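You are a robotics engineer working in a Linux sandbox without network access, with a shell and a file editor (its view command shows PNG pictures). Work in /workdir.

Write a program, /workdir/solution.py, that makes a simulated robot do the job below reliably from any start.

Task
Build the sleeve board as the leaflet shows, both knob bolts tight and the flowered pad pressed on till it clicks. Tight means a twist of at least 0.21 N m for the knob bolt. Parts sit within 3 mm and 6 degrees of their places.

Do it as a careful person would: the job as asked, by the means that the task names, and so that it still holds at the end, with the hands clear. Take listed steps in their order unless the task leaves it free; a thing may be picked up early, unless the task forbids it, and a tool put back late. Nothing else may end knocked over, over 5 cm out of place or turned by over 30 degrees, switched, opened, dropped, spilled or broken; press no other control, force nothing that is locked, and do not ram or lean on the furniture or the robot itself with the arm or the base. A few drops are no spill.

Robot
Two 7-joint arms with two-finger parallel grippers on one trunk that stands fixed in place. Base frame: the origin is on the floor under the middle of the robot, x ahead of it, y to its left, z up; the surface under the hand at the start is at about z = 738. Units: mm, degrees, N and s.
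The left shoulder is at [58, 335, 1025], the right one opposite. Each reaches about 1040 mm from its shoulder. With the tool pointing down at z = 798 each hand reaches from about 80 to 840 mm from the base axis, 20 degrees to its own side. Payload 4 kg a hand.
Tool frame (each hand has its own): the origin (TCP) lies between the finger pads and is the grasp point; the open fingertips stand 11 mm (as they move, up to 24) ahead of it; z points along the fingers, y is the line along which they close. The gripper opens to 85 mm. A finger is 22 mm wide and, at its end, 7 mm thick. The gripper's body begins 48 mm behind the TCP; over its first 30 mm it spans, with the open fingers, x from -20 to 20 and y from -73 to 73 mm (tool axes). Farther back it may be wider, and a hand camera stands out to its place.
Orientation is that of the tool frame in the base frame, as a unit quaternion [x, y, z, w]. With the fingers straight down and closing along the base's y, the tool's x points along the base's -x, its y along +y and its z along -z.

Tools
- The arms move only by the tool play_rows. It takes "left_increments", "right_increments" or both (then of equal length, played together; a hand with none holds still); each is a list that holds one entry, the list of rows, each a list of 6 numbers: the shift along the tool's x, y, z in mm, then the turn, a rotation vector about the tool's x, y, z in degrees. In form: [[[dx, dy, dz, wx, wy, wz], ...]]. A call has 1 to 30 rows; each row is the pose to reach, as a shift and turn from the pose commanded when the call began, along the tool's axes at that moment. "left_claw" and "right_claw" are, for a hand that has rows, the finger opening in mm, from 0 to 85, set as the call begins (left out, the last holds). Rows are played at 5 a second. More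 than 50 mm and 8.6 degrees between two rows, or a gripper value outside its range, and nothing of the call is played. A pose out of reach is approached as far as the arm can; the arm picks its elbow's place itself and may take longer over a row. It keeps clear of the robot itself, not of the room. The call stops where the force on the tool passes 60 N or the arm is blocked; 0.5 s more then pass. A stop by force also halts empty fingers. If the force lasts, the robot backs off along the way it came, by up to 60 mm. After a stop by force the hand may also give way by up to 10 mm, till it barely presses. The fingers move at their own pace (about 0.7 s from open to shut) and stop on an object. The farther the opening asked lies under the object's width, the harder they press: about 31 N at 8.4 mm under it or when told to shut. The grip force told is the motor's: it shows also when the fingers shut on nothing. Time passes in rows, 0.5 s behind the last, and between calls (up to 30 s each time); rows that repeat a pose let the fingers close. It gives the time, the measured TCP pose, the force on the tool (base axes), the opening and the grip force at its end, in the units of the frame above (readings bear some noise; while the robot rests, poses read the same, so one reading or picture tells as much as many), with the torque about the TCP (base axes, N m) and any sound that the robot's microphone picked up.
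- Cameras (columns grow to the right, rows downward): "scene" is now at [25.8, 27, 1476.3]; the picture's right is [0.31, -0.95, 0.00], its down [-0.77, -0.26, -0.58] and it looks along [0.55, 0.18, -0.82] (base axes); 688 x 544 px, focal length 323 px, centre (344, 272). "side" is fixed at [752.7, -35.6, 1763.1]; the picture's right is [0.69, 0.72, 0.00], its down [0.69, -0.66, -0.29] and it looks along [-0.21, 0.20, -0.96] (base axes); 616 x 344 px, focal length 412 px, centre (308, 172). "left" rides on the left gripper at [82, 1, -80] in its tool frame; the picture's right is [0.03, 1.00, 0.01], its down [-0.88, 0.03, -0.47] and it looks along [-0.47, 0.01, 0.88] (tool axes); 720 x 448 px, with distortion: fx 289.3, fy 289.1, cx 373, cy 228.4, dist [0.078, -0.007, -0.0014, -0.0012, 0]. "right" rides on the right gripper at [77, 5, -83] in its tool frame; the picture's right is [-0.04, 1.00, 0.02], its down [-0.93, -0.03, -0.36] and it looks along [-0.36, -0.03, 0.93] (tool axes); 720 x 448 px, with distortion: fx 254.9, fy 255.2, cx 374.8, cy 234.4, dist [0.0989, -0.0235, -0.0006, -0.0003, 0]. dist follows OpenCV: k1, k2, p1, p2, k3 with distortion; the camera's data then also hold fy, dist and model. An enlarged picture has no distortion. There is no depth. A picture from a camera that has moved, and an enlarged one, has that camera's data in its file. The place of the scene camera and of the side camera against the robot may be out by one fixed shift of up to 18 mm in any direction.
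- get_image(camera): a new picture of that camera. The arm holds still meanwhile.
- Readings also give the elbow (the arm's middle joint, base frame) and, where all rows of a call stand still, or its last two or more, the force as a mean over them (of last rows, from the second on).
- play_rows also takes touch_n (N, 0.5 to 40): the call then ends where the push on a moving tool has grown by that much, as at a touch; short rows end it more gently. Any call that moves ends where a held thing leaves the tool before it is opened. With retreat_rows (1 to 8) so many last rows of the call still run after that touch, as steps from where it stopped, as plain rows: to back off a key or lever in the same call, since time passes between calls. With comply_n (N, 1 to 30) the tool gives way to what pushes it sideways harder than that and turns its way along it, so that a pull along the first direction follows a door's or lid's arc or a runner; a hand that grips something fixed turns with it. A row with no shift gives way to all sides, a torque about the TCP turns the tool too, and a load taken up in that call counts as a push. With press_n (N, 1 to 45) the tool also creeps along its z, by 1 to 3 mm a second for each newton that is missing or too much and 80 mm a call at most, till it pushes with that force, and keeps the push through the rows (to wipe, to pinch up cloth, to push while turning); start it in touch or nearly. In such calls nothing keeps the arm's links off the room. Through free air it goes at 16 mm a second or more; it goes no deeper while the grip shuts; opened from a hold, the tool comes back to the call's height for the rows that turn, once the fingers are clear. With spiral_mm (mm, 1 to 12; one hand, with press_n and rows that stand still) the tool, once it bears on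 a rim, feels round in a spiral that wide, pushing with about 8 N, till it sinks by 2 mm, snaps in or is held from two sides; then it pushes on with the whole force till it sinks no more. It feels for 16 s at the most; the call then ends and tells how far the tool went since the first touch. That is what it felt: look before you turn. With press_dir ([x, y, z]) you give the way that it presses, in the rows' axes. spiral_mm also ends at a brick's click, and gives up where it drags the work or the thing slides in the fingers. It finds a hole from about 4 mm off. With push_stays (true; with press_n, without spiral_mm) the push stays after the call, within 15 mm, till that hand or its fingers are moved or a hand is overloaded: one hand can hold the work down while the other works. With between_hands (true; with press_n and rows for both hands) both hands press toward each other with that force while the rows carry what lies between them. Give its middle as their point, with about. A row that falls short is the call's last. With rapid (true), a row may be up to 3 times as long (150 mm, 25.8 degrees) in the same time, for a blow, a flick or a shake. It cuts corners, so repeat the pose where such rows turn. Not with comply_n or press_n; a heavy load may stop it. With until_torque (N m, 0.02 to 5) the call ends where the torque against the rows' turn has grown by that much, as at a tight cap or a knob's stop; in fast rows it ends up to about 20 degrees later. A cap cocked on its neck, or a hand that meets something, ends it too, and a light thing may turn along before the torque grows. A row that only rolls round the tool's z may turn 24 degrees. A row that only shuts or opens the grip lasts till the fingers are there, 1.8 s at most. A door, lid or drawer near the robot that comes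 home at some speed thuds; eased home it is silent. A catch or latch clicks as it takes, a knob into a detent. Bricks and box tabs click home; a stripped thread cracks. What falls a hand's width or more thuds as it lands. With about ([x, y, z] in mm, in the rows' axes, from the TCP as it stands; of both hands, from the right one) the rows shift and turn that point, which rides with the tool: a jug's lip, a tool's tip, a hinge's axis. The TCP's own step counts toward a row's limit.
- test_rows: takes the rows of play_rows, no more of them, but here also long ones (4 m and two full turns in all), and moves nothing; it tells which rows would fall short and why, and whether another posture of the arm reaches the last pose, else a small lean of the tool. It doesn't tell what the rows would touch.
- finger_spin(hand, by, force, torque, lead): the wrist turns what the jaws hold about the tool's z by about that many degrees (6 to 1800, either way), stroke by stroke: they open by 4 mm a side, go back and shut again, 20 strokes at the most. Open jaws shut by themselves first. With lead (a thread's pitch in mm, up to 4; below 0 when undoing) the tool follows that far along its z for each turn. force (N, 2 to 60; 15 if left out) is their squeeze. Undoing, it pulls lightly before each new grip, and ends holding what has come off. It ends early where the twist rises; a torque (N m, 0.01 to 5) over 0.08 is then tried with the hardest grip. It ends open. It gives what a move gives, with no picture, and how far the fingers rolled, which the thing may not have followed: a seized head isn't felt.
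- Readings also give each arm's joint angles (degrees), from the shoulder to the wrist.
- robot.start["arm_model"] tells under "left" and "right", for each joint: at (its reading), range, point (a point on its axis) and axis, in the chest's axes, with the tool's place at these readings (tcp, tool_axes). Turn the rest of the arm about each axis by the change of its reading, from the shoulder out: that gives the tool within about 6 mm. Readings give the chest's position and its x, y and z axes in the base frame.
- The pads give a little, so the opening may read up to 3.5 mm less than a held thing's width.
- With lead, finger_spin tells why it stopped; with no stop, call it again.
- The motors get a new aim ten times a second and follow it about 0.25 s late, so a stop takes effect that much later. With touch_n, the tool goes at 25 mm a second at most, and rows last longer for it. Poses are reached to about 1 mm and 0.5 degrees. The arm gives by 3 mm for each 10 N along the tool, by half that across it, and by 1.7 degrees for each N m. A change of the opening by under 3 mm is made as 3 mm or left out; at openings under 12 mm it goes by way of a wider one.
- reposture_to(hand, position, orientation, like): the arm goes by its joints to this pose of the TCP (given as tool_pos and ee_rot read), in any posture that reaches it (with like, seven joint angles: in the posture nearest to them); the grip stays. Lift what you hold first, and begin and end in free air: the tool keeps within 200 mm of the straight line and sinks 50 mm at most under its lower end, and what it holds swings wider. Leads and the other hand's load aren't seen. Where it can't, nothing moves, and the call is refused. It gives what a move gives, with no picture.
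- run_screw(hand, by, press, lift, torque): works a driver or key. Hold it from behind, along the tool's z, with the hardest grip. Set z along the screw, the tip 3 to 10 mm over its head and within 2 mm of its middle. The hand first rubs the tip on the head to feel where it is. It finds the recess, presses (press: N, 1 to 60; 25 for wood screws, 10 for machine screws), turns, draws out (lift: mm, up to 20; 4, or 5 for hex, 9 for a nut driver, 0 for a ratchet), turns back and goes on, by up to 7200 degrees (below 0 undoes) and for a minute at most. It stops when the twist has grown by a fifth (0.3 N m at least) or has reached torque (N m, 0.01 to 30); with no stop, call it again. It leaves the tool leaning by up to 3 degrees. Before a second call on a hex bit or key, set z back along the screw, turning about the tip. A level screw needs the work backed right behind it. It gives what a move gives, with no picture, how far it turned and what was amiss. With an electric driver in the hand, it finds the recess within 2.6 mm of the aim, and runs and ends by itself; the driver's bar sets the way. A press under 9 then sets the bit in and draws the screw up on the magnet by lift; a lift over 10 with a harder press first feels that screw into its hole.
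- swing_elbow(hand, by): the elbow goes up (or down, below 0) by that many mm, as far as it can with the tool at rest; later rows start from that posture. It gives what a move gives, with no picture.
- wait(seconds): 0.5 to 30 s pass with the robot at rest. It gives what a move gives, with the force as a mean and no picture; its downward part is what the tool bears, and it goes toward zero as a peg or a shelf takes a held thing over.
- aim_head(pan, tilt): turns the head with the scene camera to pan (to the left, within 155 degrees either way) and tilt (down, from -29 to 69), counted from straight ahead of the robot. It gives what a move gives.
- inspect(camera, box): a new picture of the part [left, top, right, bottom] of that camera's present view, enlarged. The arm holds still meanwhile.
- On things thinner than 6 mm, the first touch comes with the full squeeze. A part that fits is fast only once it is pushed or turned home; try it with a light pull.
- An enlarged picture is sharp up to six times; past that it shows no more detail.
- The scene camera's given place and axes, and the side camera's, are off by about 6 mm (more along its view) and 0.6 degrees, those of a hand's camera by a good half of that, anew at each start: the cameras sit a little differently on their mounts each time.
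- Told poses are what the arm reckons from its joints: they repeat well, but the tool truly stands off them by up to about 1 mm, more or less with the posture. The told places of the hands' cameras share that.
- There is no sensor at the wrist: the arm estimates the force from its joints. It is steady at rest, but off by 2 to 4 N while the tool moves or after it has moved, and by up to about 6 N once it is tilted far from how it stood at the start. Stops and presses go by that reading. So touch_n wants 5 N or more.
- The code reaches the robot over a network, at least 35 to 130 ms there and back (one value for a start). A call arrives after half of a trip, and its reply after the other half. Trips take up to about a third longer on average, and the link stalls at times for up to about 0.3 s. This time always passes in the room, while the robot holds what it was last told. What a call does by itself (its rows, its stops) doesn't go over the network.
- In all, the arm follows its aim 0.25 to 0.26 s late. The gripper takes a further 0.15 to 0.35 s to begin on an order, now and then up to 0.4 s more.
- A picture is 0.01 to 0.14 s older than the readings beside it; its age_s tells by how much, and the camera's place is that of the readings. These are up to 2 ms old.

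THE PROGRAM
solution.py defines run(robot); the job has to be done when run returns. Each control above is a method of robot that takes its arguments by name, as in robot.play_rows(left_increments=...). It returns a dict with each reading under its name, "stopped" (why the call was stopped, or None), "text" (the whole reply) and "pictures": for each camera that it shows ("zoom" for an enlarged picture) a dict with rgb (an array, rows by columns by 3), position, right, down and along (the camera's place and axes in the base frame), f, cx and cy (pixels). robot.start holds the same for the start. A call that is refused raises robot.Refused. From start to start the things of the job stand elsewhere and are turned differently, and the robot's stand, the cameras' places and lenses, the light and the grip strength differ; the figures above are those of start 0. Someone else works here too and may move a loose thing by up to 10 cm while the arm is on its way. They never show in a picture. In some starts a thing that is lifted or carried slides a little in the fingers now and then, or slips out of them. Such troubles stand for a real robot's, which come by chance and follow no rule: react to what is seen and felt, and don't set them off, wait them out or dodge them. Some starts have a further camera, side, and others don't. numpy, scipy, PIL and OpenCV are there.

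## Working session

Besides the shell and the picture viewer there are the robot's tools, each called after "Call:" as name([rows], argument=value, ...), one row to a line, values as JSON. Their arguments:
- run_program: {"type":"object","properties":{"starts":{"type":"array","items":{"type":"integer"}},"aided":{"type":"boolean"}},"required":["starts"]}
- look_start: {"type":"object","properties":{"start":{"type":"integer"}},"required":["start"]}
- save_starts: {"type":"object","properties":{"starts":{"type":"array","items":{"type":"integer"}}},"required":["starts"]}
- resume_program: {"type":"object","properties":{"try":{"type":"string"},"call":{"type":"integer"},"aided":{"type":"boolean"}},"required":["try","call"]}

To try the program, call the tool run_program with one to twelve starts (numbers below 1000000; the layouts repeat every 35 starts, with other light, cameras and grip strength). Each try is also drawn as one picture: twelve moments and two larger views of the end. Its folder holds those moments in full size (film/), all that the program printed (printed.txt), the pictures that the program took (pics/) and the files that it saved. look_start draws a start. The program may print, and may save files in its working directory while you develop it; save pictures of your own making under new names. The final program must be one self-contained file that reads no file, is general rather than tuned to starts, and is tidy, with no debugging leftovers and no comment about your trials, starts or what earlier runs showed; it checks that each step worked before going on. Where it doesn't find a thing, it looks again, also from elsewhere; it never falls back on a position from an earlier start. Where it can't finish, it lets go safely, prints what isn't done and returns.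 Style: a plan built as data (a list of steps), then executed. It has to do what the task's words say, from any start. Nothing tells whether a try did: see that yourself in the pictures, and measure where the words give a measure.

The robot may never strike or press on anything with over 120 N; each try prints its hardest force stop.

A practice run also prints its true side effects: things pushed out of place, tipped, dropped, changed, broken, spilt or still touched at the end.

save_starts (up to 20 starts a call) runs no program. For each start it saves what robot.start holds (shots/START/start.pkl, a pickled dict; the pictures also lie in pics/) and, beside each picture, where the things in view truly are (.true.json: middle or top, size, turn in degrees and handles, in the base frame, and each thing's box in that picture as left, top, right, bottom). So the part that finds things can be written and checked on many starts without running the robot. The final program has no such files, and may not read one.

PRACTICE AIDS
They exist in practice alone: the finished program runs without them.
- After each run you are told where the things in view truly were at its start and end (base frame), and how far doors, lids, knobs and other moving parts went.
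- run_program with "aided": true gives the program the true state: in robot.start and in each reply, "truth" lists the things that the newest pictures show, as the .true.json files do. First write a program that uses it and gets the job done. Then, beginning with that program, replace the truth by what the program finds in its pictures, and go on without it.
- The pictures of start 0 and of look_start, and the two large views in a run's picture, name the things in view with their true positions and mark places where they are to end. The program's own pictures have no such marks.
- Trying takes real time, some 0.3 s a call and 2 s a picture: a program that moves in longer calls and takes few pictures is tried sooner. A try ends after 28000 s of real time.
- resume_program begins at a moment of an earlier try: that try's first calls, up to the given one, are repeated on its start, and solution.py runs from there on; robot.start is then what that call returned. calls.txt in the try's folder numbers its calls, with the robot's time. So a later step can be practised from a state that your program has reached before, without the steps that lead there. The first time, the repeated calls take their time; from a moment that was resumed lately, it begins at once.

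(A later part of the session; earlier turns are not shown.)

Call:
run_program(starts=[3,4,17,20,21,7], aided=true)

```text
start 3: the program crashed; ended at 106 s after 71 calls; force stops 0; side effects: none; picture: runs/021_start3/film.png
truly, at the start (base frame, mm): base plank middle [643.0, 18.0, 759.0], turned -86.0 degrees; riser block middle [710.0, 337.0, 780.0], turned -6.0 degrees; tapered board middle [854.0, 57.0, 762.0], turned 100.0 degrees; dowel middle [599.0, -377.0, 770.0], turned 109.0 degrees; dowel middle [580.0, -92.0, 756.0], turned 98.0 degrees; dowel middle [785.0, -95.0, 770.0], turned -44.0 degrees; dowel middle [581.0, -233.0, 770.0], turned -99.0 degrees; washer middle [691.0, -285.0, 793.0], turned 92.0 degrees; washer middle [691.0, -354.0, 793.0], turned 87.0 degrees; flowered pad middle [522.0, 364.0, 759.0], turned -107.0 degrees; knob bolt middle [534.0, -175.0, 760.0], turned -81.0 degrees; knob bolt middle [751.0, -195.0, 760.0], turned -121.0 degrees; hardware stand middle [691.0, -320.0, 774.0], turned -89.0 degrees
truly, at the end (base frame, mm): base plank middle [643.0, 18.0, 759.0], turned -86.0 degrees; riser block middle [710.0, 337.0, 780.0], turned -6.0 degrees; tapered board middle [854.0, 57.0, 762.0], turned 100.0 degrees; dowel middle [599.0, -377.0, 770.0], turned 109.0 degrees; dowel middle [580.0, -92.0, 756.0], turned 98.0 degrees; dowel middle [785.0, -95.0, 770.0], turned -44.0 degrees; dowel middle [581.0, -233.0, 770.0], turned -99.0 degrees; washer middle [691.0, -285.0, 793.0], turned 92.0 degrees; washer middle [691.0, -354.0, 793.0], turned 87.0 degrees; flowered pad middle [522.0, 364.0, 759.0], turned -107.0 degrees; knob bolt middle [534.0, -175.0, 760.0], turned -81.0 degrees; knob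 bolt middle [751.0, -195.0, 760.0], turned -121.0 degrees
Traceback (most recent call last):
  File "solution.py", line 1878, in run
    survey(b); P('lacking',lacking(b),time.process_time())
    ~~~~~~^^^
  File "solution.py", line 1471, in survey
    hints = take_stock(bench, views)
  File "solution.py", line 1802, in <lambda>
    g=lambda *a,**k:w(f,*a,**k)
                    ~^^^^^^^^^^
  File "solution.py", line 1829, in _
    r=f(b,views,*a); P('stock',*map(show,b.things[k:]),'| lacking',lacking(b),'hints',np.array(r).round().tolist()); return r
  File "solution.py", line 1376, in take_stock
    view.discount(thing, bench.things)
    ~~~~~~~~~~~~~^^^^^^^^^^^^^^^^^^^^^
  File "solution.py", line 429, in discount
    for pixel in self.project(self.contour(thing, others, 1.5, 900)[0]).round().astype(int):
                              ~~~~~~~~~~~~^^^^^^^^^^^^^^^^^^^^^^^^^
  File "solution.py", line 407, in contour
    points, tangents = np.hstack([along_loop(loop, step, most) for loop in loops])
                       ~~~~~~~~~^^^^^^^^^^^^^^^^^^^^^^^^^^^^^^^^^^^^^^^^^^^^^^^^^^
ValueError: need at least one array to concatenate

start 4: the program crashed; ended at 98 s after 72 calls; force stops 0; side effects: none; picture: runs/021_start4/film.png
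truly, at the start (base frame, mm): base plank middle [543.0, 140.0, 750.0], turned -101.0 degrees; riser block middle [637.0, 470.0, 771.0], turned 167.0 degrees; tapered board middle [693.0, 156.0, 753.0], turned -90.0 degrees; dowel middle [476.0, -297.0, 761.0], turned 157.0 degrees; dowel middle [412.0, -120.0, 761.0], turned -164.0 degrees; dowel middle [702.0, -85.0, 761.0], turned 65.0 degrees; dowel middle [391.0, 25.0, 761.0], turned 16.0 degrees; washer middle [540.0, -126.0, 784.0], turned -105.0 degrees; washer middle [529.0, -194.0, 784.0], turned 67.0 degrees; flowered pad middle [470.0, 283.0, 750.0], turned 79.0 degrees; knob bolt middle [749.0, -153.0, 751.0], turned 4.0 degrees; knob bolt middle [609.0, -108.0, 777.0], turned -9.0 degrees; hardware stand middle [535.0, -160.0, 765.0], turned -99.0 degrees
truly, at the end (base frame, mm): base plank middle [543.0, 140.0, 750.0], turned -101.0 degrees; riser block middle [637.0, 470.0, 771.0], turned 167.0 degrees; tapered board middle [693.0, 156.0, 753.0], turned -90.0 degrees; dowel middle [476.0, -297.0, 761.0], turned 157.0 degrees; dowel middle [412.0, -120.0, 761.0], turned -164.0 degrees; dowel middle [702.0, -85.0, 761.0], turned 65.0 degrees; dowel middle [391.0, 25.0, 761.0], turned 16.0 degrees; washer middle [540.0, -126.0, 784.0], turned -105.0 degrees; washer middle [529.0, -194.0, 784.0], turned 67.0 degrees; flowered pad middle [470.0, 283.0, 750.0], turned 79.0 degrees; knob bolt middle [749.0, -153.0, 751.0], turned 4.0 degrees; knob bolt middle [609.0, -108.0, 777.0], turned -9.0 degrees
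Traceback (most recent call last):
  File "solution.py", line 1878, in run
    survey(b); P('lacking',lacking(b),time.process_time())
    ~~~~~~^^^
  File "solution.py", line 1471, in survey
    hints = take_stock(bench, views)
  File "solution.py", line 1802, in <lambda>
    g=lambda *a,**k:w(f,*a,**k)
                    ~^^^^^^^^^^
  File "solution.py", line 1829, in _
    r=f(b,views,*a); P('stock',*map(show,b.things[k:]),'| lacking',lacking(b),'hints',np.array(r).round().tolist()); return r
  File "solution.py", line 1376, in take_stock
    view.discount(thing, bench.things)
    ~~~~~~~~~~~~~^^^^^^^^^^^^^^^^^^^^^
  File "solution.py", line 429, in discount
    for pixel in self.project(self.contour(thing, others, 1.5, 900)[0]).round().astype(int):
                              ~~~~~~~~~~~~^^^^^^^^^^^^^^^^^^^^^^^^^
  File "solution.py", line 407, in contour
    points, tangents = np.hstack([along_loop(loop, step, most) for loop in loops])
                       ~~~~~~~~~^^^^^^^^^^^^^^^^^^^^^^^^^^^^^^^^^^^^^^^^^^^^^^^^^^
ValueError: need at least one array to concatenate

start 17: the program crashed; ended at 89 s after 49 calls; force stops 0; side effects: none; picture: runs/021_start17/film.png
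truly, at the start (base frame, mm): base plank middle [652.0, 139.0, 748.0], turned -87.0 degrees; riser block middle [670.0, 387.0, 769.0], turned 177.0 degrees; tapered board middle [762.0, 150.0, 751.0], turned -94.0 degrees; dowel middle [714.0, 73.0, 756.0], turned -49.0 degrees; dowel middle [532.0, -29.0, 759.0], turned -83.0 degrees; dowel middle [590.0, -69.0, 759.0], turned 118.0 degrees; dowel middle [794.0, -118.0, 759.0], turned 111.0 degrees; washer middle [641.0, -160.0, 782.0], turned 94.0 degrees; washer middle [652.0, -228.0, 782.0], turned -70.0 degrees; flowered pad middle [531.0, 90.0, 748.0], turned -76.0 degrees; knob bolt middle [736.0, -246.0, 749.0], turned 147.0 degrees; knob bolt middle [705.0, -363.0, 749.0], turned 65.0 degrees; hardware stand middle [646.0, -194.0, 763.0], turned -81.0 degrees
truly, at the end (base frame, mm): base plank middle [652.0, 139.0, 748.0], turned -87.0 degrees; riser block middle [670.0, 387.0, 769.0], turned 177.0 degrees; tapered board middle [762.0, 150.0, 751.0], turned -94.0 degrees; dowel middle [714.0, 73.0, 756.0], turned -49.0 degrees; dowel middle [532.0, -29.0, 759.0], turned -83.0 degrees; dowel middle [590.0, -69.0, 759.0], turned 118.0 degrees; dowel middle [794.0, -118.0, 759.0], turned 111.0 degrees; washer middle [641.0, -160.0, 782.0], turned 94.0 degrees; washer middle [652.0, -228.0, 782.0], turned -70.0 degrees; flowered pad middle [531.0, 90.0, 748.0], turned -76.0 degrees; knob bolt middle [736.0, -246.0, 749.0], turned 147.0 degrees; knob bolt middle [705.0, -363.0, 749.0], turned 65.0 degrees
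Traceback (most recent call last):
  File "solution.py", line 1877, in run
    get_bearings(b); P('level',b.level,b.scale,time.process_time())
    ~~~~~~~~~~~~^^^
  File "solution.py", line 1570, in get_bearings
    measured = dict(calibrate_hand(bench, arm) for arm in rig.arms)
  File "solution.py", line 1570, in <genexpr>
    measured = dict(calibrate_hand(bench, arm) for arm in rig.arms)
                    ~~~~~~~~~~~~~~^^^^^^^^^^^^
  File "solution.py", line 1507, in calibrate_hand
    bench.travel(arm, tool, 85)
    ~~~~~~~~~~~~^^^^^^^^^^^^^^^
  File "solution.py", line 916, in travel
    raise Trouble(f"the {arm.name} arm finds no free way")
<run_path>.Trouble: the right arm finds no free way

start 20: the program ran to its end; ended at 123 s after 74 calls; force stops 0; side effects: none; picture: runs/021_start20/film.png
truly, at the start (base frame, mm): base plank middle [750.0, 180.0, 741.0], turned -96.0 degrees; riser block middle [904.0, 458.0, 761.0], turned -22.0 degrees; tapered board middle [875.0, 153.0, 744.0], turned 99.0 degrees; dowel middle [541.0, 69.0, 752.0], turned 10.0 degrees; dowel middle [687.0, -78.0, 752.0], turned 21.0 degrees; dowel middle [620.0, 255.0, 769.0], turned 134.0 degrees; dowel middle [657.0, -272.0, 752.0], turned 17.0 degrees; washer middle [703.0, -155.0, 774.0], turned -96.0 degrees; washer middle [693.0, -221.0, 774.0], turned 82.0 degrees; flowered pad middle [635.0, 263.0, 741.0], turned -88.0 degrees; knob bolt middle [563.0, -107.0, 742.0], turned -151.0 degrees; knob bolt middle [876.0, -208.0, 742.0], turned -34.0 degrees; hardware stand middle [698.0, -187.0, 756.0], turned -98.0 degrees
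truly, at the end (base frame, mm): base plank middle [750.0, 180.0, 741.0], turned -96.0 degrees; riser block middle [904.0, 458.0, 761.0], turned -22.0 degrees; tapered board middle [875.0, 153.0, 744.0], turned 99.0 degrees; dowel middle [541.0, 69.0, 752.0], turned 10.0 degrees; dowel middle [687.0, -78.0, 752.0], turned 21.0 degrees; dowel middle [620.0, 255.0, 769.0], turned 134.0 degrees; dowel middle [657.0, -272.0, 752.0], turned 17.0 degrees; washer middle [703.0, -155.0, 774.0], turned -96.0 degrees; washer middle [693.0, -221.0, 774.0], turned 82.0 degrees; flowered pad middle [635.0, 263.0, 741.0], turned -88.0 degrees; knob bolt middle [563.0, -107.0, 742.0], turned -151.0 degrees; knob bolt middle [876.0, -208.0, 742.0], turned -34.0 degrees

start 21: the program crashed; ended at 110 s after 73 calls; force stops 0; side effects: none; picture: runs/021_start21/film.png
truly, at the start (base frame, mm): base plank middle [485.0, -8.0, 750.0], turned -98.0 degrees; riser block middle [481.0, 331.0, 771.0], turned -164.0 degrees; tapered board middle [628.0, 31.0, 753.0], turned -95.0 degrees; dowel middle [326.0, -59.0, 761.0], turned -88.0 degrees; dowel middle [361.0, -184.0, 761.0], turned 131.0 degrees; dowel middle [406.0, -23.0, 761.0], turned 66.0 degrees; dowel middle [458.0, -433.0, 761.0], turned -173.0 degrees; washer middle [395.0, -272.0, 785.0], turned 129.0 degrees; washer middle [413.0, -338.0, 785.0], turned 118.0 degrees; flowered pad middle [346.0, 137.0, 750.0], turned -100.0 degrees; knob bolt middle [718.0, 70.0, 751.0], turned 100.0 degrees; knob bolt middle [646.0, -299.0, 751.0], turned -132.0 degrees; hardware stand middle [404.0, -305.0, 765.0], turned -74.0 degrees; leaflet middle [864.0, 26.0, 877.0], turned -100.0 degrees
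truly, at the end (base frame, mm): base plank middle [485.0, -8.0, 750.0], turned -98.0 degrees; riser block middle [481.0, 331.0, 771.0], turned -164.0 degrees; tapered board middle [628.0, 31.0, 753.0], turned -95.0 degrees; dowel middle [326.0, -59.0, 761.0], turned -88.0 degrees; dowel middle [361.0, -184.0, 761.0], turned 131.0 degrees; dowel middle [406.0, -23.0, 761.0], turned 66.0 degrees; dowel middle [458.0, -433.0, 761.0], turned -173.0 degrees; washer middle [395.0, -272.0, 785.0], turned 129.0 degrees; washer middle [413.0, -338.0, 785.0], turned 118.0 degrees; flowered pad middle [346.0, 137.0, 750.0], turned -100.0 degrees; knob bolt middle [718.0, 70.0, 751.0], turned 100.0 degrees; knob bolt middle [646.0, -299.0, 751.0], turned -132.0 degrees; hardware stand middle [404.0, -305.0, 765.0], turned -74.0 degrees
Traceback (most recent call last):
  File "solution.py", line 1878, in run
    survey(b); P('lacking',lacking(b),time.process_time())
    ~~~~~~^^^
  File "solution.py", line 1471, in survey
    hints = take_stock(bench, views)
  File "solution.py", line 1802, in <lambda>
    g=lambda *a,**k:w(f,*a,**k)
                    ~^^^^^^^^^^
  File "solution.py", line 1829, in _
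    r=f(b,views,*a); P('stock',*map(show,b.things[k:]),'| lacking',lacking(b),'hints',np.array(r).round().tolist()); return r
  File "solution.py", line 1376, in take_stock
    view.discount(thing, bench.things)
    ~~~~~~~~~~~~~^^^^^^^^^^^^^^^^^^^^^
  File "solution.py", line 429, in discount
    for pixel in self.project(self.contour(thing, others, 1.5, 900)[0]).round().astype(int):
                              ~~~~~~~~~~~~^^^^^^^^^^^^^^^^^^^^^^^^^
  File "solution.py", line 407, in contour
    points, tangents = np.hstack([along_loop(loop, step, most) for loop in loops])
                       ~~~~~~~~~^^^^^^^^^^^^^^^^^^^^^^^^^^^^^^^^^^^^^^^^^^^^^^^^^^
ValueError: need at least one array to concatenate

start 7: the program crashed; ended at 99 s after 51 calls; force stops 0; side effects: none; picture: runs/021_start7/film.png
truly, at the start (base frame, mm): base plank middle [449.0, 155.0, 747.0], turned 89.0 degrees; riser block middle [335.0, 457.0, 767.0], turned -134.0 degrees; tapered board middle [552.0, 226.0, 750.0], turned -94.0 degrees; dowel middle [307.0, -227.0, 757.0], turned 81.0 degrees; dowel middle [548.0, -118.0, 757.0], turned -107.0 degrees; dowel middle [459.0, 3.0, 774.0], turned 48.0 degrees; dowel middle [322.0, 55.0, 757.0], turned -168.0 degrees; washer middle [413.0, -151.0, 779.0], turned -100.0 degrees; washer middle [410.0, -216.0, 779.0], turned 86.0 degrees; flowered pad middle [270.0, 237.0, 747.0], turned 79.0 degrees; knob bolt middle [300.0, -24.0, 748.0], turned -126.0 degrees; knob bolt middle [543.0, -245.0, 748.0], turned -119.0 degrees; hardware stand middle [411.0, -183.0, 761.0], turned -93.0 degrees; leaflet middle [725.0, 15.0, 870.0], turned -92.0 degrees
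truly, at the end (base frame, mm): base plank middle [449.0, 155.0, 747.0], turned 89.0 degrees; riser block middle [335.0, 457.0, 767.0], turned -134.0 degrees; tapered board middle [552.0, 226.0, 750.0], turned -94.0 degrees; dowel middle [307.0, -227.0, 757.0], turned 81.0 degrees; dowel middle [548.0, -118.0, 757.0], turned -107.0 degrees; dowel middle [459.0, 3.0, 774.0], turned 48.0 degrees; dowel middle [322.0, 55.0, 757.0], turned -168.0 degrees; washer middle [413.0, -151.0, 779.0], turned -100.0 degrees; washer middle [410.0, -216.0, 779.0], turned 86.0 degrees; flowered pad middle [270.0, 237.0, 747.0], turned 79.0 degrees; knob bolt middle [300.0, -24.0, 748.0], turned -126.0 degrees; knob bolt middle [543.0, -245.0, 748.0], turned -119.0 degrees
Traceback (most recent call last):
  File "solution.py", line 1877, in run
    get_bearings(b); P('level',b.level,b.scale,time.process_time())
    ~~~~~~~~~~~~^^^
  File "solution.py", line 1570, in get_bearings
    measured = dict(calibrate_hand(bench, arm) for arm in rig.arms)
  File "solution.py", line 1570, in <genexpr>
    measured = dict(calibrate_hand(bench, arm) for arm in rig.arms)
                    ~~~~~~~~~~~~~~^^^^^^^^^^^^
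  File "solution.py", line 1507, in calibrate_hand
    bench.travel(arm, tool, 85)
    ~~~~~~~~~~~~^^^^^^^^^^^^^^^
  File "solution.py", line 916, in travel
    raise Trouble(f"the {arm.name} arm finds no free way")
<run_path>.Trouble: the right arm finds no free way
```

```bash
cd /workdir && ls && wc -l src/*.py dev/*.py && cat dev/mk.sh && cat src/10_math.py src/20_shapes.py
```

```text
dev
pics
runs
shots
solution.py
src
start0
   109 src/10_math.py
   207 src/20_shapes.py
   250 src/30_fit.py
   267 src/40_robot.py
    96 src/50_bench.py
   183 src/60_grasp.py
   277 src/70_survey.py
   186 src/72_calibrate.py
   189 src/80_handling.py
    55 dev/base0.py
    32 dev/e1.py
    28 dev/e2.py
    20 dev/e3.py
    40 dev/e4.py
    19 dev/e5.py
    73 dev/e6.py
    13 dev/e7.py
    21 dev/e8.py
    14 dev/e9.py
     6 dev/ed.py
   100 dev/exp_base.py
   144 dev/geo.py
     9 dev/lg.py
    10 dev/mont.py
    30 dev/off.py
    11 dev/restore.py
    18 dev/stats.py
    11 dev/sv.py
    90 dev/trace.py
    19 dev/truth.py
  2527 total
#!/bin/sh
# usage: mk.sh extra files...
cd /workdir; cat src/*.py "$@" > solution.py; python3 -c "import ast;ast.parse(open('solution.py').read())"
"""Builds the sleeve board: dowels, riser, dowels, board, washers, knob bolts, pad.

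Every part has a wire model that is fitted to the edges in the pictures. The job is the list
PLAN at the end of this file; each step is carried out, checked and, if need be, tried again.
Lengths are in mm, angles in degrees, poses are 4 x 4 matrices in the robot's base frame.
"""
import functools
import itertools
from dataclasses import dataclass

import cv2
import numpy as np
from scipy.spatial import ConvexHull
from scipy.spatial.transform import Rotation

X, Y, Z = np.eye(3)


class Trouble(Exception):
    """A step went otherwise than planned; it may be tried again."""


# ---------------------------------------------------------------- geometry

def norm(v):
    return np.linalg.norm(v, axis=-1)


def unit(v):
    v = np.asarray(v, float)
    return v / np.maximum(norm(v), 1e-9)[..., None]


def rot(vector):
    return cv2.Rodrigues(np.radians(np.asarray(vector, float)))[0]


def rotvec(R):
    return Rotation.from_matrix(R[:3, :3]).as_rotvec(degrees=True)


def pose(R=np.eye(3), p=(0, 0, 0)):
    T = np.eye(4)
    T[:3, :3], T[:3, 3] = R, p
    return T


def inverse(T):
    return pose(T[:3, :3].T, -T[:3, :3].T @ T[:3, 3])


def apply(T, points):
    return np.asarray(points, float) @ T[:3, :3].T + T[:3, 3]


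def shifted(T, by):
    return pose(T[:3, :3], T[:3, 3] + by)


def turned(T, vector, about):
    """T turned by a rotation vector round the point `about`."""
    R = rot(vector)
    return pose(R, about - R @ about) @ T


def apart(a, b):
    """How much two poses differ; a degree counts as 2 mm."""
    return norm(a[:3, 3] - b[:3, 3]) + 2 * norm(rotvec(inverse(a) @ b))


def heading(v):
    return np.degrees(np.arctan2(v[1], v[0]))


def towards(angle):
    return np.array([np.cos(np.radians(angle)), np.sin(np.radians(angle)), 0])


def wrap(angle):
    return (angle + 180) % 360 - 180


def angle_between(a, b):
    return np.degrees(np.arccos(np.clip(unit(a) @ unit(b), -1, 1)))


def swing(a, b):
    """The shortest turn that takes direction a to direction b."""
    return unit(np.cross(a, b)) * angle_between(a, b)


def flat(x, y, z, yaw=0.0):
    return pose(rot(Z * yaw), (x, y, z))


def downward(yaw, lean=(0, 0, 0)):
    """Tool axes: fingers down, camera side at `yaw`, then leant by a level rotation vector."""
    return rot(lean) @ rot(Z * yaw) @ np.diag([1.0, -1, -1])


def yaw_and_lean(T):
    lean = swing(-Z, T[:3, 2])
    return heading(rot(-lean) @ T[:3, 0]), lean


def spread(limit, step):
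    """Values from -limit to limit, the small ones first."""
    count = int(limit / step + 1e-6)
    return sorted(np.arange(-count, count + 1) * float(step), key=abs)
# ---------------------------------------------------------------- the kit
# Nominal sizes. The whole kit shares one scale, which is measured on the plank. The long parts
# have their origin under the first bolt hole and x along their length, so that in the finished
# board their frames differ only in height.

BOLT_HOLES, DOWEL_HOLES, STUDS = (0, 60), (30, 125), (160, 280)
PLANK_H, RISER_H, BOARD_H, PAD_H, WASHER_H, DOWEL_H = 18, 60, 16, 18, 3, 40
SHAFT_L, KNOB_H, KNOB_R, STUD_H = 90, 16, 15, 8
KNOB = (0, 0, SHAFT_L + KNOB_H / 2)
LYING_BOLT = 82.2   # its axis' angle from the vertical
PAD_ENDS = (88.7, 329.5)
WASHER_POSTS = ((-35, 0, 42), (35, 0, 42))


def circle(x, y, r, corners=24):
    t = np.arange(corners) * 2 * np.pi / corners
    r *= 1 + (np.pi / corners) ** 2 / 3
    return np.c_[x + r * np.cos(t), y + r * np.sin(t)]


def outline(x0, x1, w0, w1, r0, r1, inset=0.0):
    """A trapezoid from x0 (width w0, corner radius r0) to x1 (w1, r1)."""
    slope = np.arctan2((w0 - w1) / 2, x1 - x0)
    side = []
    for x, r, start, end in ((x1 - r1, r1, 0, np.pi / 2 - slope), (x0 + r0, r0, np.pi / 2 - slope, np.pi)):
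        y = w0 / 2 - (x - x0) * np.tan(slope) - r / np.cos(slope)
        t = np.linspace(start, end, 6)
        side.extend(np.c_[x + (r - inset) * np.cos(t), y + (r - inset) * np.sin(t)])
    return np.vstack([side, np.array(side[::-1]) * (1, -1)])


def at_height(xy, z):
    return np.c_[xy, np.full(len(xy), float(z))]


def prism(xy, z0, z1):
    return np.vstack([at_height(xy, z0), at_height(xy, z1)])


def lathed(profile, x=0.0, y=0.0):
    return np.vstack([at_height(circle(x, y, r), z) for z, r in profile])


def box(xs, ys, zs):
    return np.array(list(itertools.product(xs, ys, zs)), float)


class Solid:
    """A convex body. Its silhouette is matched with the pictures if `drawn`."""

    def __init__(self, corners, drawn=True):
        self.corners, self.drawn = corners, drawn
        self.planes = np.unique(ConvexHull(corners).equations.round(4), axis=0)
        self.centre = (corners.min(0) + corners.max(0)) / 2
        self.radius = norm(corners - self.centre).max()

    def heights(self, points):
        return points @ self.planes[:, :3].T + self.planes[:, 3]

    def hides(self, eye, points, skin):
        """Which lines of sight from `eye` to `points` pass deeper than `skin` through the body."""
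        hidden = norm(np.cross(unit(points - eye), self.centre - eye)) < self.radius - skin
        start = self.heights(eye) + skin
        change = self.heights(points[hidden]) + skin - start
        change[np.abs(change) < 1e-9] = 1e-9
        share = -start / change
        enters = np.where(change < 0, share, 0).max(1, initial=0)
        leaves = np.where(change > 0, share, 1).min(1, initial=1)
        hidden[hidden] = enters < leaves
        return hidden


class Shape:
    """Solids, and rings: sharp edges that lie on their upper faces."""

    def __init__(self, solids, rings=(), is_round=False):
        self.solids, self.rings, self.is_round = solids, rings, is_round
        corners = np.vstack([solid.corners for solid in solids])
        self.low, self.high = corners.min(0), corners.max(0)
        self.centre = (self.low + self.high) / 2 * (Z if is_round else 1)
        self.radius = norm(corners - self.centre).max()

    def cloud(self):
        """Points spread over the surface."""
        spacing = np.clip(self.radius / 25, 3, 12)
        points = []
        for solid in self.solids:
            for a, b, c in solid.corners[ConvexHull(solid.corners).simplices]:
                count = int(max(norm(b - a), norm(c - a), norm(c - b)) / spacing) + 1
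                i, j = np.triu_indices(count + 1)
                points.append(a + np.outer(i / count, b - a) + np.outer(1 - j / count, c - a))
        points = np.vstack(points)
        return points[np.unique((points / spacing).round(), axis=0, return_index=True)[1]]


def holes(places, r, z, y=0.0):
    return [at_height(circle(x, y, r), z) for x in places]


def kit_shapes():
    plank = outline(-40, 340, 100.35, 100.35, 15, 15)
    riser = outline(-22, 155.9, 43.7, 43.7, 11.2, 11.2)
    board = outline(-30, 330, 76, 42.2, 18, 18)
    stand = outline(-80, 80, 150, 150, 5, 5)
    pad = [at_height(outline(*PAD_ENDS, 64.6, 41.7, 15.3, 18.8, inset), z)
           for z, inset in ((0, 0), (4, 0), (11.4, 0), (13.9, 0.5), (16.1, 1.9), (17.5, 4.1), (PAD_H, 6.6))]
    stud = ((BOARD_H, 3.75), (BOARD_H + STUD_H - 1.3, 3.75), (BOARD_H + STUD_H - 0.3, 2.75))
    lobes = circle(0, 0, 1, 40) * (KNOB_R - 1.2 + 1.2 * np.cos(np.arange(40) * np.pi / 4))[:, None]
    knob = np.vstack([prism(lobes, SHAFT_L, SHAFT_L + KNOB_H - 1.2), at_height(0.92 * lobes, SHAFT_L + KNOB_H)])
    return {
        "plank": Shape([Solid(prism(plank, 0, PLANK_H))],
                       [at_height(plank, PLANK_H), *holes(DOWEL_HOLES, 6.15, PLANK_H),
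                        *holes(BOLT_HOLES, 5.7, PLANK_H), *holes(BOLT_HOLES, 3.25, PLANK_H)]),
        "riser": Shape([Solid(prism(riser, 0.4, RISER_H - 0.4))],
                       holes(DOWEL_HOLES, 6.45, RISER_H - 0.4) + holes(BOLT_HOLES, 3.8, RISER_H - 0.4)),
        "board": Shape([Solid(prism(board, 0, BOARD_H))] + [Solid(lathed(stud, x)) for x in STUDS],
                       [at_height(board, BOARD_H), *holes(DOWEL_HOLES, 6.15, BOARD_H),
                        *holes(BOLT_HOLES, 3.5, BOARD_H)]),
        "pad": Shape([Solid(np.vstack(pad[1:])), Solid(np.vstack(pad[:2]), False)]),
        "stand": Shape([Solid(prism(stand, 0, 30))]
                       + [Solid(lathed(((30, 6), (z, 6)), x, y), False) for x, y, z in WASHER_POSTS],
                       holes((-60, -20, 20, 60), 6.75, 30, -45) + holes((-35, 35), 3.45, 30, 50.4)),
        "dowel": Shape([Solid(lathed(((0, 4.6), (1.5, 5.9), (DOWEL_H - 1.5, 5.9), (DOWEL_H, 4.6))))],
                       is_round=True),
        "washer": Shape([Solid(lathed(((0, 12), (WASHER_H, 12))))],
                        holes([0], 12, WASHER_H) + holes([0], 3.35, WASHER_H), True),
        "bolt": Shape([Solid(lathed(((0, 2.3), (0.8, 2.85), (SHAFT_L, 2.85)))), Solid(knob)], is_round=True),
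    }


SHAPES = kit_shapes()


@dataclass(eq=False)
class Thing:
    kind: str
    shape: Shape
    pose: np.ndarray
    scale: float = 1.0

    def point(self, local):
        return apply(self.pose, np.asarray(local, float) * self.scale)

    def local(self, points):
        return apply(inverse(self.pose), points) / self.scale

    @property
    def centre(self):
        return self.point(self.shape.centre)

    @property
    def tilt(self):
        return angle_between(self.pose[:3, 2], Z)

    @property
    def lies(self):
        return self.tilt > 15

    def at(self, new_pose):
        return Thing(self.kind, self.shape, new_pose, self.scale)

    def distance(self, points):
        """A lower bound of each point's distance from the thing, negative inside it."""
        local = self.local(points)
        gap = norm(np.maximum(np.maximum(self.shape.low - local, local - self.shape.high), 0))
        near = gap < 20
        if near.any():
            exact = np.min([solid.heights(local[near]).max(1) for solid in self.shape.solids], axis=0)
            gap[near] = np.where(gap[near] > 0, np.maximum(exact, gap[near]), exact)
        return gap * self.scale

    def hides(self, eye, points, skin):
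        eye, points = self.local(eye), self.local(points)
        return np.any([solid.hides(eye, points, skin) for solid in self.shape.solids], axis=0)


def fingertip(opening):
    """How far the fingertips stand ahead of the tool's origin; they swing on links."""
    return 11 + 0.94 * (np.sqrt(57.15 ** 2 - (opening / 2 - 4.9) ** 2) - 43.04)


def hand_boxes(opening, camera):
    """The gripper and the wrist as (x, y, z) ranges in the tool frame; the camera comes last."""
    tip, half = fingertip(opening), opening / 2
    boxes = []
    for side in (-1, 1):
        boxes += [((-11, 11), (side * half, side * (half + 7.5)), (tip - 19, tip)),
                  ((-12, 12), (side * half, side * (half + 18)), (tip - 40, tip - 19)),
                  ((-19, 19), (side * half, side * (half * 0.6 + 46)), (-50, tip - 40))]
    boxes += [((-22, 22), (-73, 73), (-82, -50)), ((-42, 42), (-46, 46), (-140, -70)),
              ((-60, -35), (-22, 22), (-110, -62)), ((-46, 85), (-48, 48), (-175, -135)),
              ((-46, 46), (-46, 46), (-350, -175)),
              ((35, camera[0] + 28), (camera[1] - 18, camera[1] + 18), (camera[2] - 40, camera[2] + 8))]
    return np.sort(np.array(boxes, float), axis=2)


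@functools.lru_cache(maxsize=None)
def hand_points(opening, camera):
    """Points on the hand's surface, and the room that each needs beyond what the fingertips do."""
    points, margins = [], []
    for ranges in hand_boxes(opening, camera):
        spacing = 3 if ranges[2, 1] > 10 else 6 if ranges[2, 1] > -10 else 12 if ranges[2, 1] > -130 else 25
        grid = box(*(np.linspace(low, high, int((high - low) / spacing) + 2) for low, high in ranges))
        points.append(grid[np.isclose(grid[..., None], ranges).any((1, 2))])
        margins.append(np.full(len(points[-1]), (spacing - 3) / 3))
    return np.vstack(points), np.concatenate(margins)
```

```bash
cd /workdir && cat src/30_fit.py
```

```text
# ---------------------------------------------------------------- fitting models to pictures

TABLE_GUESS = 738.0   # its height, before it is measured
EDGE = 0.02   # change of log colour per pixel from which an edge counts fully
OPPONENTS = np.array([[1 / 3, 1 / 3, 1 / 3], [1, 0, -1], [-0.5, 1, -0.5]])   # brightness, redness, greenness


def told_pose(picture):
    u, _, vt = np.linalg.svd(np.c_[picture["right"], picture["down"], picture["along"]])
    return pose(u @ vt, picture["position"])


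def sample(image, pixels):
    """The image at pixels (..., 2), interpolated; zero outside."""
    count = pixels.size // 2
    grid = np.resize(pixels.astype(np.float32), (count // 512 + 1, 512, 2))
    found = cv2.remap(image, grid, None, cv2.INTER_LINEAR).reshape(grid.size // 2, -1)
    return found[:count].reshape(*pixels.shape[:-1], found.shape[1])


def along_loop(loop, step, most):
    """Evenly spaced points on a closed line, and its directions there."""
    sides = np.roll(loop, -1, axis=0) - loop
    run = np.r_[0, np.cumsum(norm(sides))]
    count = int(np.clip(run[-1] / step, 10, most))
    along = (np.arange(count) + 0.5) * run[-1] / count
    side = np.searchsorted(run, along) - 1
    return np.array([loop[side] + unit(sides[side]) * (along - run[side])[:, None], unit(sides[side])])


class View:
    """A picture without distortion, and the pose of its camera, good to about `slack` mm."""

    def __init__(self, picture, correction, slack, hands):
        self.rgb, self.f = picture["rgb"], picture["f"]
        self.middle = np.array([picture["cx"], picture["cy"]]) - 0.5
        self.size = np.array(self.rgb.shape[1::-1])
        self.told = told_pose(picture)
        self.pose = self.told @ correction
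        self.slack, self.hands, self.table_colour = slack, hands, None
        smooth = cv2.GaussianBlur(self.rgb.astype(np.float32), (0, 0), 1.0)
        self.colour = cv2.transform(np.log(smooth + 25), OPPONENTS)
        noise = np.median(np.abs(np.diff(self.colour[::7, :, 0])))
        if noise > 0.0025:
            self.colour = cv2.GaussianBlur(self.colour, (0, 0), min(np.sqrt(noise / 0.002 - 1), 1.2))
        xx = yy = xy = 0
        for channel in range(3):
            dx, dy = (cv2.Sobel(self.colour[..., channel], cv2.CV_32F, *order, scale=1 / 8) for order in ((1, 0), (0, 1)))
            xx, yy, xy = xx + dx * dx, yy + dy * dy, xy + dx * dy
        self.directions = np.dstack([xx - yy, 2 * xy]) / (xx + yy + EDGE ** 2)[..., None]
        self.grain = float(np.clip(3.5 * np.percentile(norm(self.directions[::7, ::7]), 40), 0.06, 0.25))

    @property
    def eye(self):
        return self.pose[:3, 3]

    def learn_table_colour(self, spots, others=()):
        """Takes the most common colour at these spots for that of the table."""
        spots = spots[self.shows(spots, others)]
        if len(spots) < 10:
            raise Trouble("the table is not in view")
        colours = sample(self.colour, self.project(spots[::len(spots) // 600 + 1]))
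        alike = norm((colours[:, None] - colours) * (0.5, 1, 1)) < 0.05
        self.table_colour = colours[alike[alike.sum(1).argmax()]].mean(0)

    def project(self, points):
        local = (points - self.eye) @ self.pose[:3, :3]
        return local[..., :2] / np.maximum(local[..., 2:], 5) * self.f + self.middle

    def pixel_size(self, point):
        return max((point - self.eye) @ self.pose[:3, 2], 60) / self.f

    def shows(self, points, others=()):
        """Which points lie in the picture with no hand or other thing in front of them."""
        pixels = self.project(points)
        shown = np.all((pixels > 4) & (pixels < self.size - 5), axis=1)
        for thing in (*self.hands, *others):
            if shown.any():
                shown[shown] = ~thing.hides(self.eye, points[shown], -0.6 if thing.kind == "hand" else 0.7)
        return shown

    def contour(self, thing, others=(), spacing=4, most=300):
        """Points on the thing's visible edges, and the edges' directions there."""
        loops = [thing.point(ring) for ring in thing.shape.rings]
        for solid in thing.shape.solids:
            if solid.drawn:
                corners = thing.point(solid.corners)
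                hull = cv2.convexHull(self.project(corners).astype(np.float32), returnPoints=False)
                loops.append(corners[hull[:, 0]])
        step = spacing * self.pixel_size(thing.centre)
        points, tangents = np.hstack([along_loop(loop, step, most) for loop in loops])
        shown = self.shows(points, [thing, *(other for other in others if other is not thing)])
        return points[shown], tangents[shown]

    def normals(self, points, tangents):
        along = unit(self.project(points + 0.1 * tangents) - self.project(points))
        return np.stack([along[..., 1], -along[..., 0]], axis=-1)

    def agreement(self, points, tangents, blur):
        """From -1 to 1 for each point: whether the picture has an edge there that runs its way."""
        field, pixels = self.directions, self.project(points)
        if blur > 1:
            low = np.clip(pixels.reshape(-1, 2).min(0) - 3 * blur, 0, self.size - 9).astype(int)
            high = np.clip(pixels.reshape(-1, 2).max(0) + 3 * blur, low + 9, self.size).astype(int)
            field = cv2.GaussianBlur(field[low[1]:high[1], low[0]:high[0]], (0, 0), blur)
            field, pixels = field * np.float32(np.hypot(1, blur / 2.5)), pixels - low
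        nx, ny = np.moveaxis(self.normals(points, tangents), -1, 0)
        seen = sample(field, pixels)
        return np.clip(seen[..., 0] * (nx * nx - ny * ny) + seen[..., 1] * 2 * nx * ny, -1, 1)

    def discount(self, thing, others):
        """Takes the edges of a known thing out of further searches."""
        for pixel in self.project(self.contour(thing, others, 1.5, 900)[0]).round().astype(int):
            cv2.circle(self.directions, pixel.tolist(), 3, (0, 0), -1)

    def nearest_edges(self, points, tangents, reach):
        """Searches across the contour: the normals, the edges' offsets in pixels, and their weights."""
        pixels, normals = self.project(points), self.normals(points, tangents)
        steps = np.arange(-np.ceil(reach) - 1, np.ceil(reach) + 1.1, 0.5)
        line = np.clip(pixels[:, None] + normals[:, None] * steps[:, None], 0, self.size - 1)
        profile = sample(self.colour, line)
        slope = norm(profile[:, 2:] - profile[:, :-2])
        before, here, after = slope[:, :-2], slope[:, 1:-1], slope[:, 2:]
        steps = steps[2:-2]
        merit = (here >= before) * (here >= after) * np.sqrt(here) * np.exp(-0.7 * (steps / reach) ** 2)
        best = np.arange(len(points)), merit.argmax(1)
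        bend = np.minimum(before[best] - 2 * here[best] + after[best], -1e-9)
        offsets = steps[best[1]] + np.clip(0.25 * (before[best] - after[best]) / bend, -0.5, 0.5)
        return normals, offsets, (merit[best] > 0) * np.clip(1.4 * here[best] / EDGE - 0.25, 0, 1)


def match(thing, views, others=()):
    """The share of the thing's visible contour that the pictures bear out."""
    found = []
    for view in views:
        points, tangents = view.contour(thing, others, most=70)
        if len(points):
            near = max(1.2, 0.35 / view.pixel_size(thing.centre))
            offsets = view.nearest_edges(points, tangents, 2 * near)[1]
            found.extend((np.abs(offsets) < near) & (view.agreement(points, tangents, 0) > view.grain))
    return float(np.mean(found)) if len(found) > 12 else 0.0


def best_pose(thing, views, poses, tolerance, others=()):
    """Sets the thing to that of several nearby poses whose edges agree best with the pictures."""
    poses = np.array(poses)
    moves = poses @ inverse(thing.pose)
    scores = []
    for view in views:
        points, tangents = view.contour(thing, others, 8, 70)
        if len(points) > 5:
            turns = moves[:, :3, :3].transpose(0, 2, 1)
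            blur = 0.6 * tolerance / view.pixel_size(thing.centre)
            scores.append(view.agreement(points @ turns + moves[:, None, :3, 3], tangents @ turns, blur).mean(1))
    if not scores:
        return 0.0
    scores = np.mean(scores, axis=0)
    thing.pose = poses[scores.argmax()]
    return float(scores.max())


def search(thing, views, reach, turn, others=(), axes=np.eye(3), pivot=None):
    """A search over shifts along the first two `axes` and turns about the third, coarse to fine."""
    a, b, c = axes
    while True:
        step = reach / 4
        turn_step = max(np.degrees(step / thing.shape.radius), turn / 6)
        about = thing.centre if pivot is None else pivot
        turns = [turned(thing.pose, c * angle, about) for angle in spread(turn, turn_step)]
        poses = [shifted(T, a * i + b * j) for T in turns for i in spread(reach, step) for j in spread(reach, step)]
        score = best_pose(thing, views, poses, step, others)
        if step < 0.7:
            return score
        reach, turn = 1.5 * step, min(turn, 1.5 * turn_step)


@dataclass
class Body:
    """Things that move as one in a fit, and how freely: along and about `axes`, round `pivot`."""
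    things: list
    shift: tuple
    turn: tuple
    axes: np.ndarray = None
    pivot: np.ndarray = None


def fit(bodies, views, others=(), reaches=(1.5, 1.0, 0.6, 0.4, 0.3), scale=0.0, mount=(0.0, 0.0), slack=1.0):
    """Moves the bodies till their contours lie on the pictures' edges.

    Each view may move by `slack` times its own. `scale` frees the size of the things, `mount` the seat
    (mm, degrees) of the one camera that took all the views. `reaches` is how far edges are
    sought in each round.
    """
    freedom = np.concatenate([np.r_[body.shift, np.radians(body.turn)] for body in bodies]
                             + [slack * view.slack * np.repeat((1, 0.001), 3) for view in views]
                             + [[mount[0]] * 3, [np.radians(mount[1])] * 3, [scale]])
    first_view = 6 * len(bodies)
    others = list({*others, *(thing for body in bodies for thing in body.things)})
    axes = [np.eye(3) if body.axes is None else body.axes for body in bodies]
    total = np.zeros(len(freedom))
    for reach in reaches:
        pivots = [body.things[0].centre if body.pivot is None else body.pivot for body in bodies]
        rows, misses, trust, widths = [], [], [], []
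        for (v, view), (b, body) in itertools.product(enumerate(views), enumerate(bodies)):
            for thing in body.things:
                points, tangents = view.contour(thing, others)
                if not len(points):
                    continue
                pixels = max(reach / view.pixel_size(points.mean(0)), 1.5 + reach)
                normals, offsets, weights = view.nearest_edges(points, tangents, pixels)
                local = apply(inverse(view.pose), points)
                slant = (normals * local[:, :2]).sum(1) / local[:, 2]
                in_camera = np.c_[normals, -slant] * view.f / local[:, 2:]
                pull, lever = in_camera @ view.pose[:3, :3].T, points - pivots[b]
                row = np.zeros((len(points), len(freedom)))
                row[:, 6 * b:6 * b + 6] = np.c_[pull @ axes[b], np.cross(lever, pull) @ axes[b]]
                row[:, -7:] = np.c_[-in_camera, -np.cross(local, in_camera), (pull * lever).sum(1)]
                row[:, first_view + 6 * v:first_view + 6 * v + 6] = row[:, -7:-1]
                rows.append(row * freedom)
                misses.append(offsets)
                trust.append(weights)
                widths.append(np.full(len(points), 0.45 * pixels))
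        if not rows:
            return
        rows, misses, trust, widths = map(np.concatenate, (rows, misses, trust, widths))
        step = np.zeros(len(freedom))
        for leniency in (2.0, 1.4, 1.0, 1.0):
            weights = trust / (1 + ((misses - rows @ step) / (leniency * widths)) ** 2) ** 2
            step = np.linalg.solve(rows.T @ (rows * weights[:, None]) + np.eye(len(step)),
                                   rows.T @ (weights * misses) - total)
        total += step
        step = step * freedom
        for b, body in enumerate(bodies):
            shift, turn = axes[b] @ step[6 * b:6 * b + 3], axes[b] @ np.degrees(step[6 * b + 3:6 * b + 6])
            for thing in body.things:
                growth = step[-1] * (thing.pose[:3, 3] - pivots[b])
                thing.pose = shifted(turned(thing.pose, turn, pivots[b]), shift + growth)
                thing.scale *= 1 + step[-1]
        for v, view in enumerate(views):
            move = step[first_view + 6 * v:first_view + 6 * v + 6] + step[-7:-1]
            view.pose = view.pose @ pose(rot(np.degrees(move[3:])), move[:3])


def register(thing, view, reach, others):
    """A copy of the thing, shifted and sized so that it matches one view."""
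    copies = [Thing(thing.kind, thing.shape, shifted(thing.pose, (thing.pose[:3, 3] - thing.centre) * growth * (1, 1, 0)),
                    thing.scale * (1 + growth)) for growth in spread(0.09, 0.03)]
    copy = max(copies, key=lambda copy: search(copy, [view], reach, 3, others))
    fit([Body([copy], (5, 5, 0), (0.4, 0.4, 2))], [view], others, (4, 2.5, 1.5, 1, 0.5), scale=0.03, slack=0)
    return copy
```

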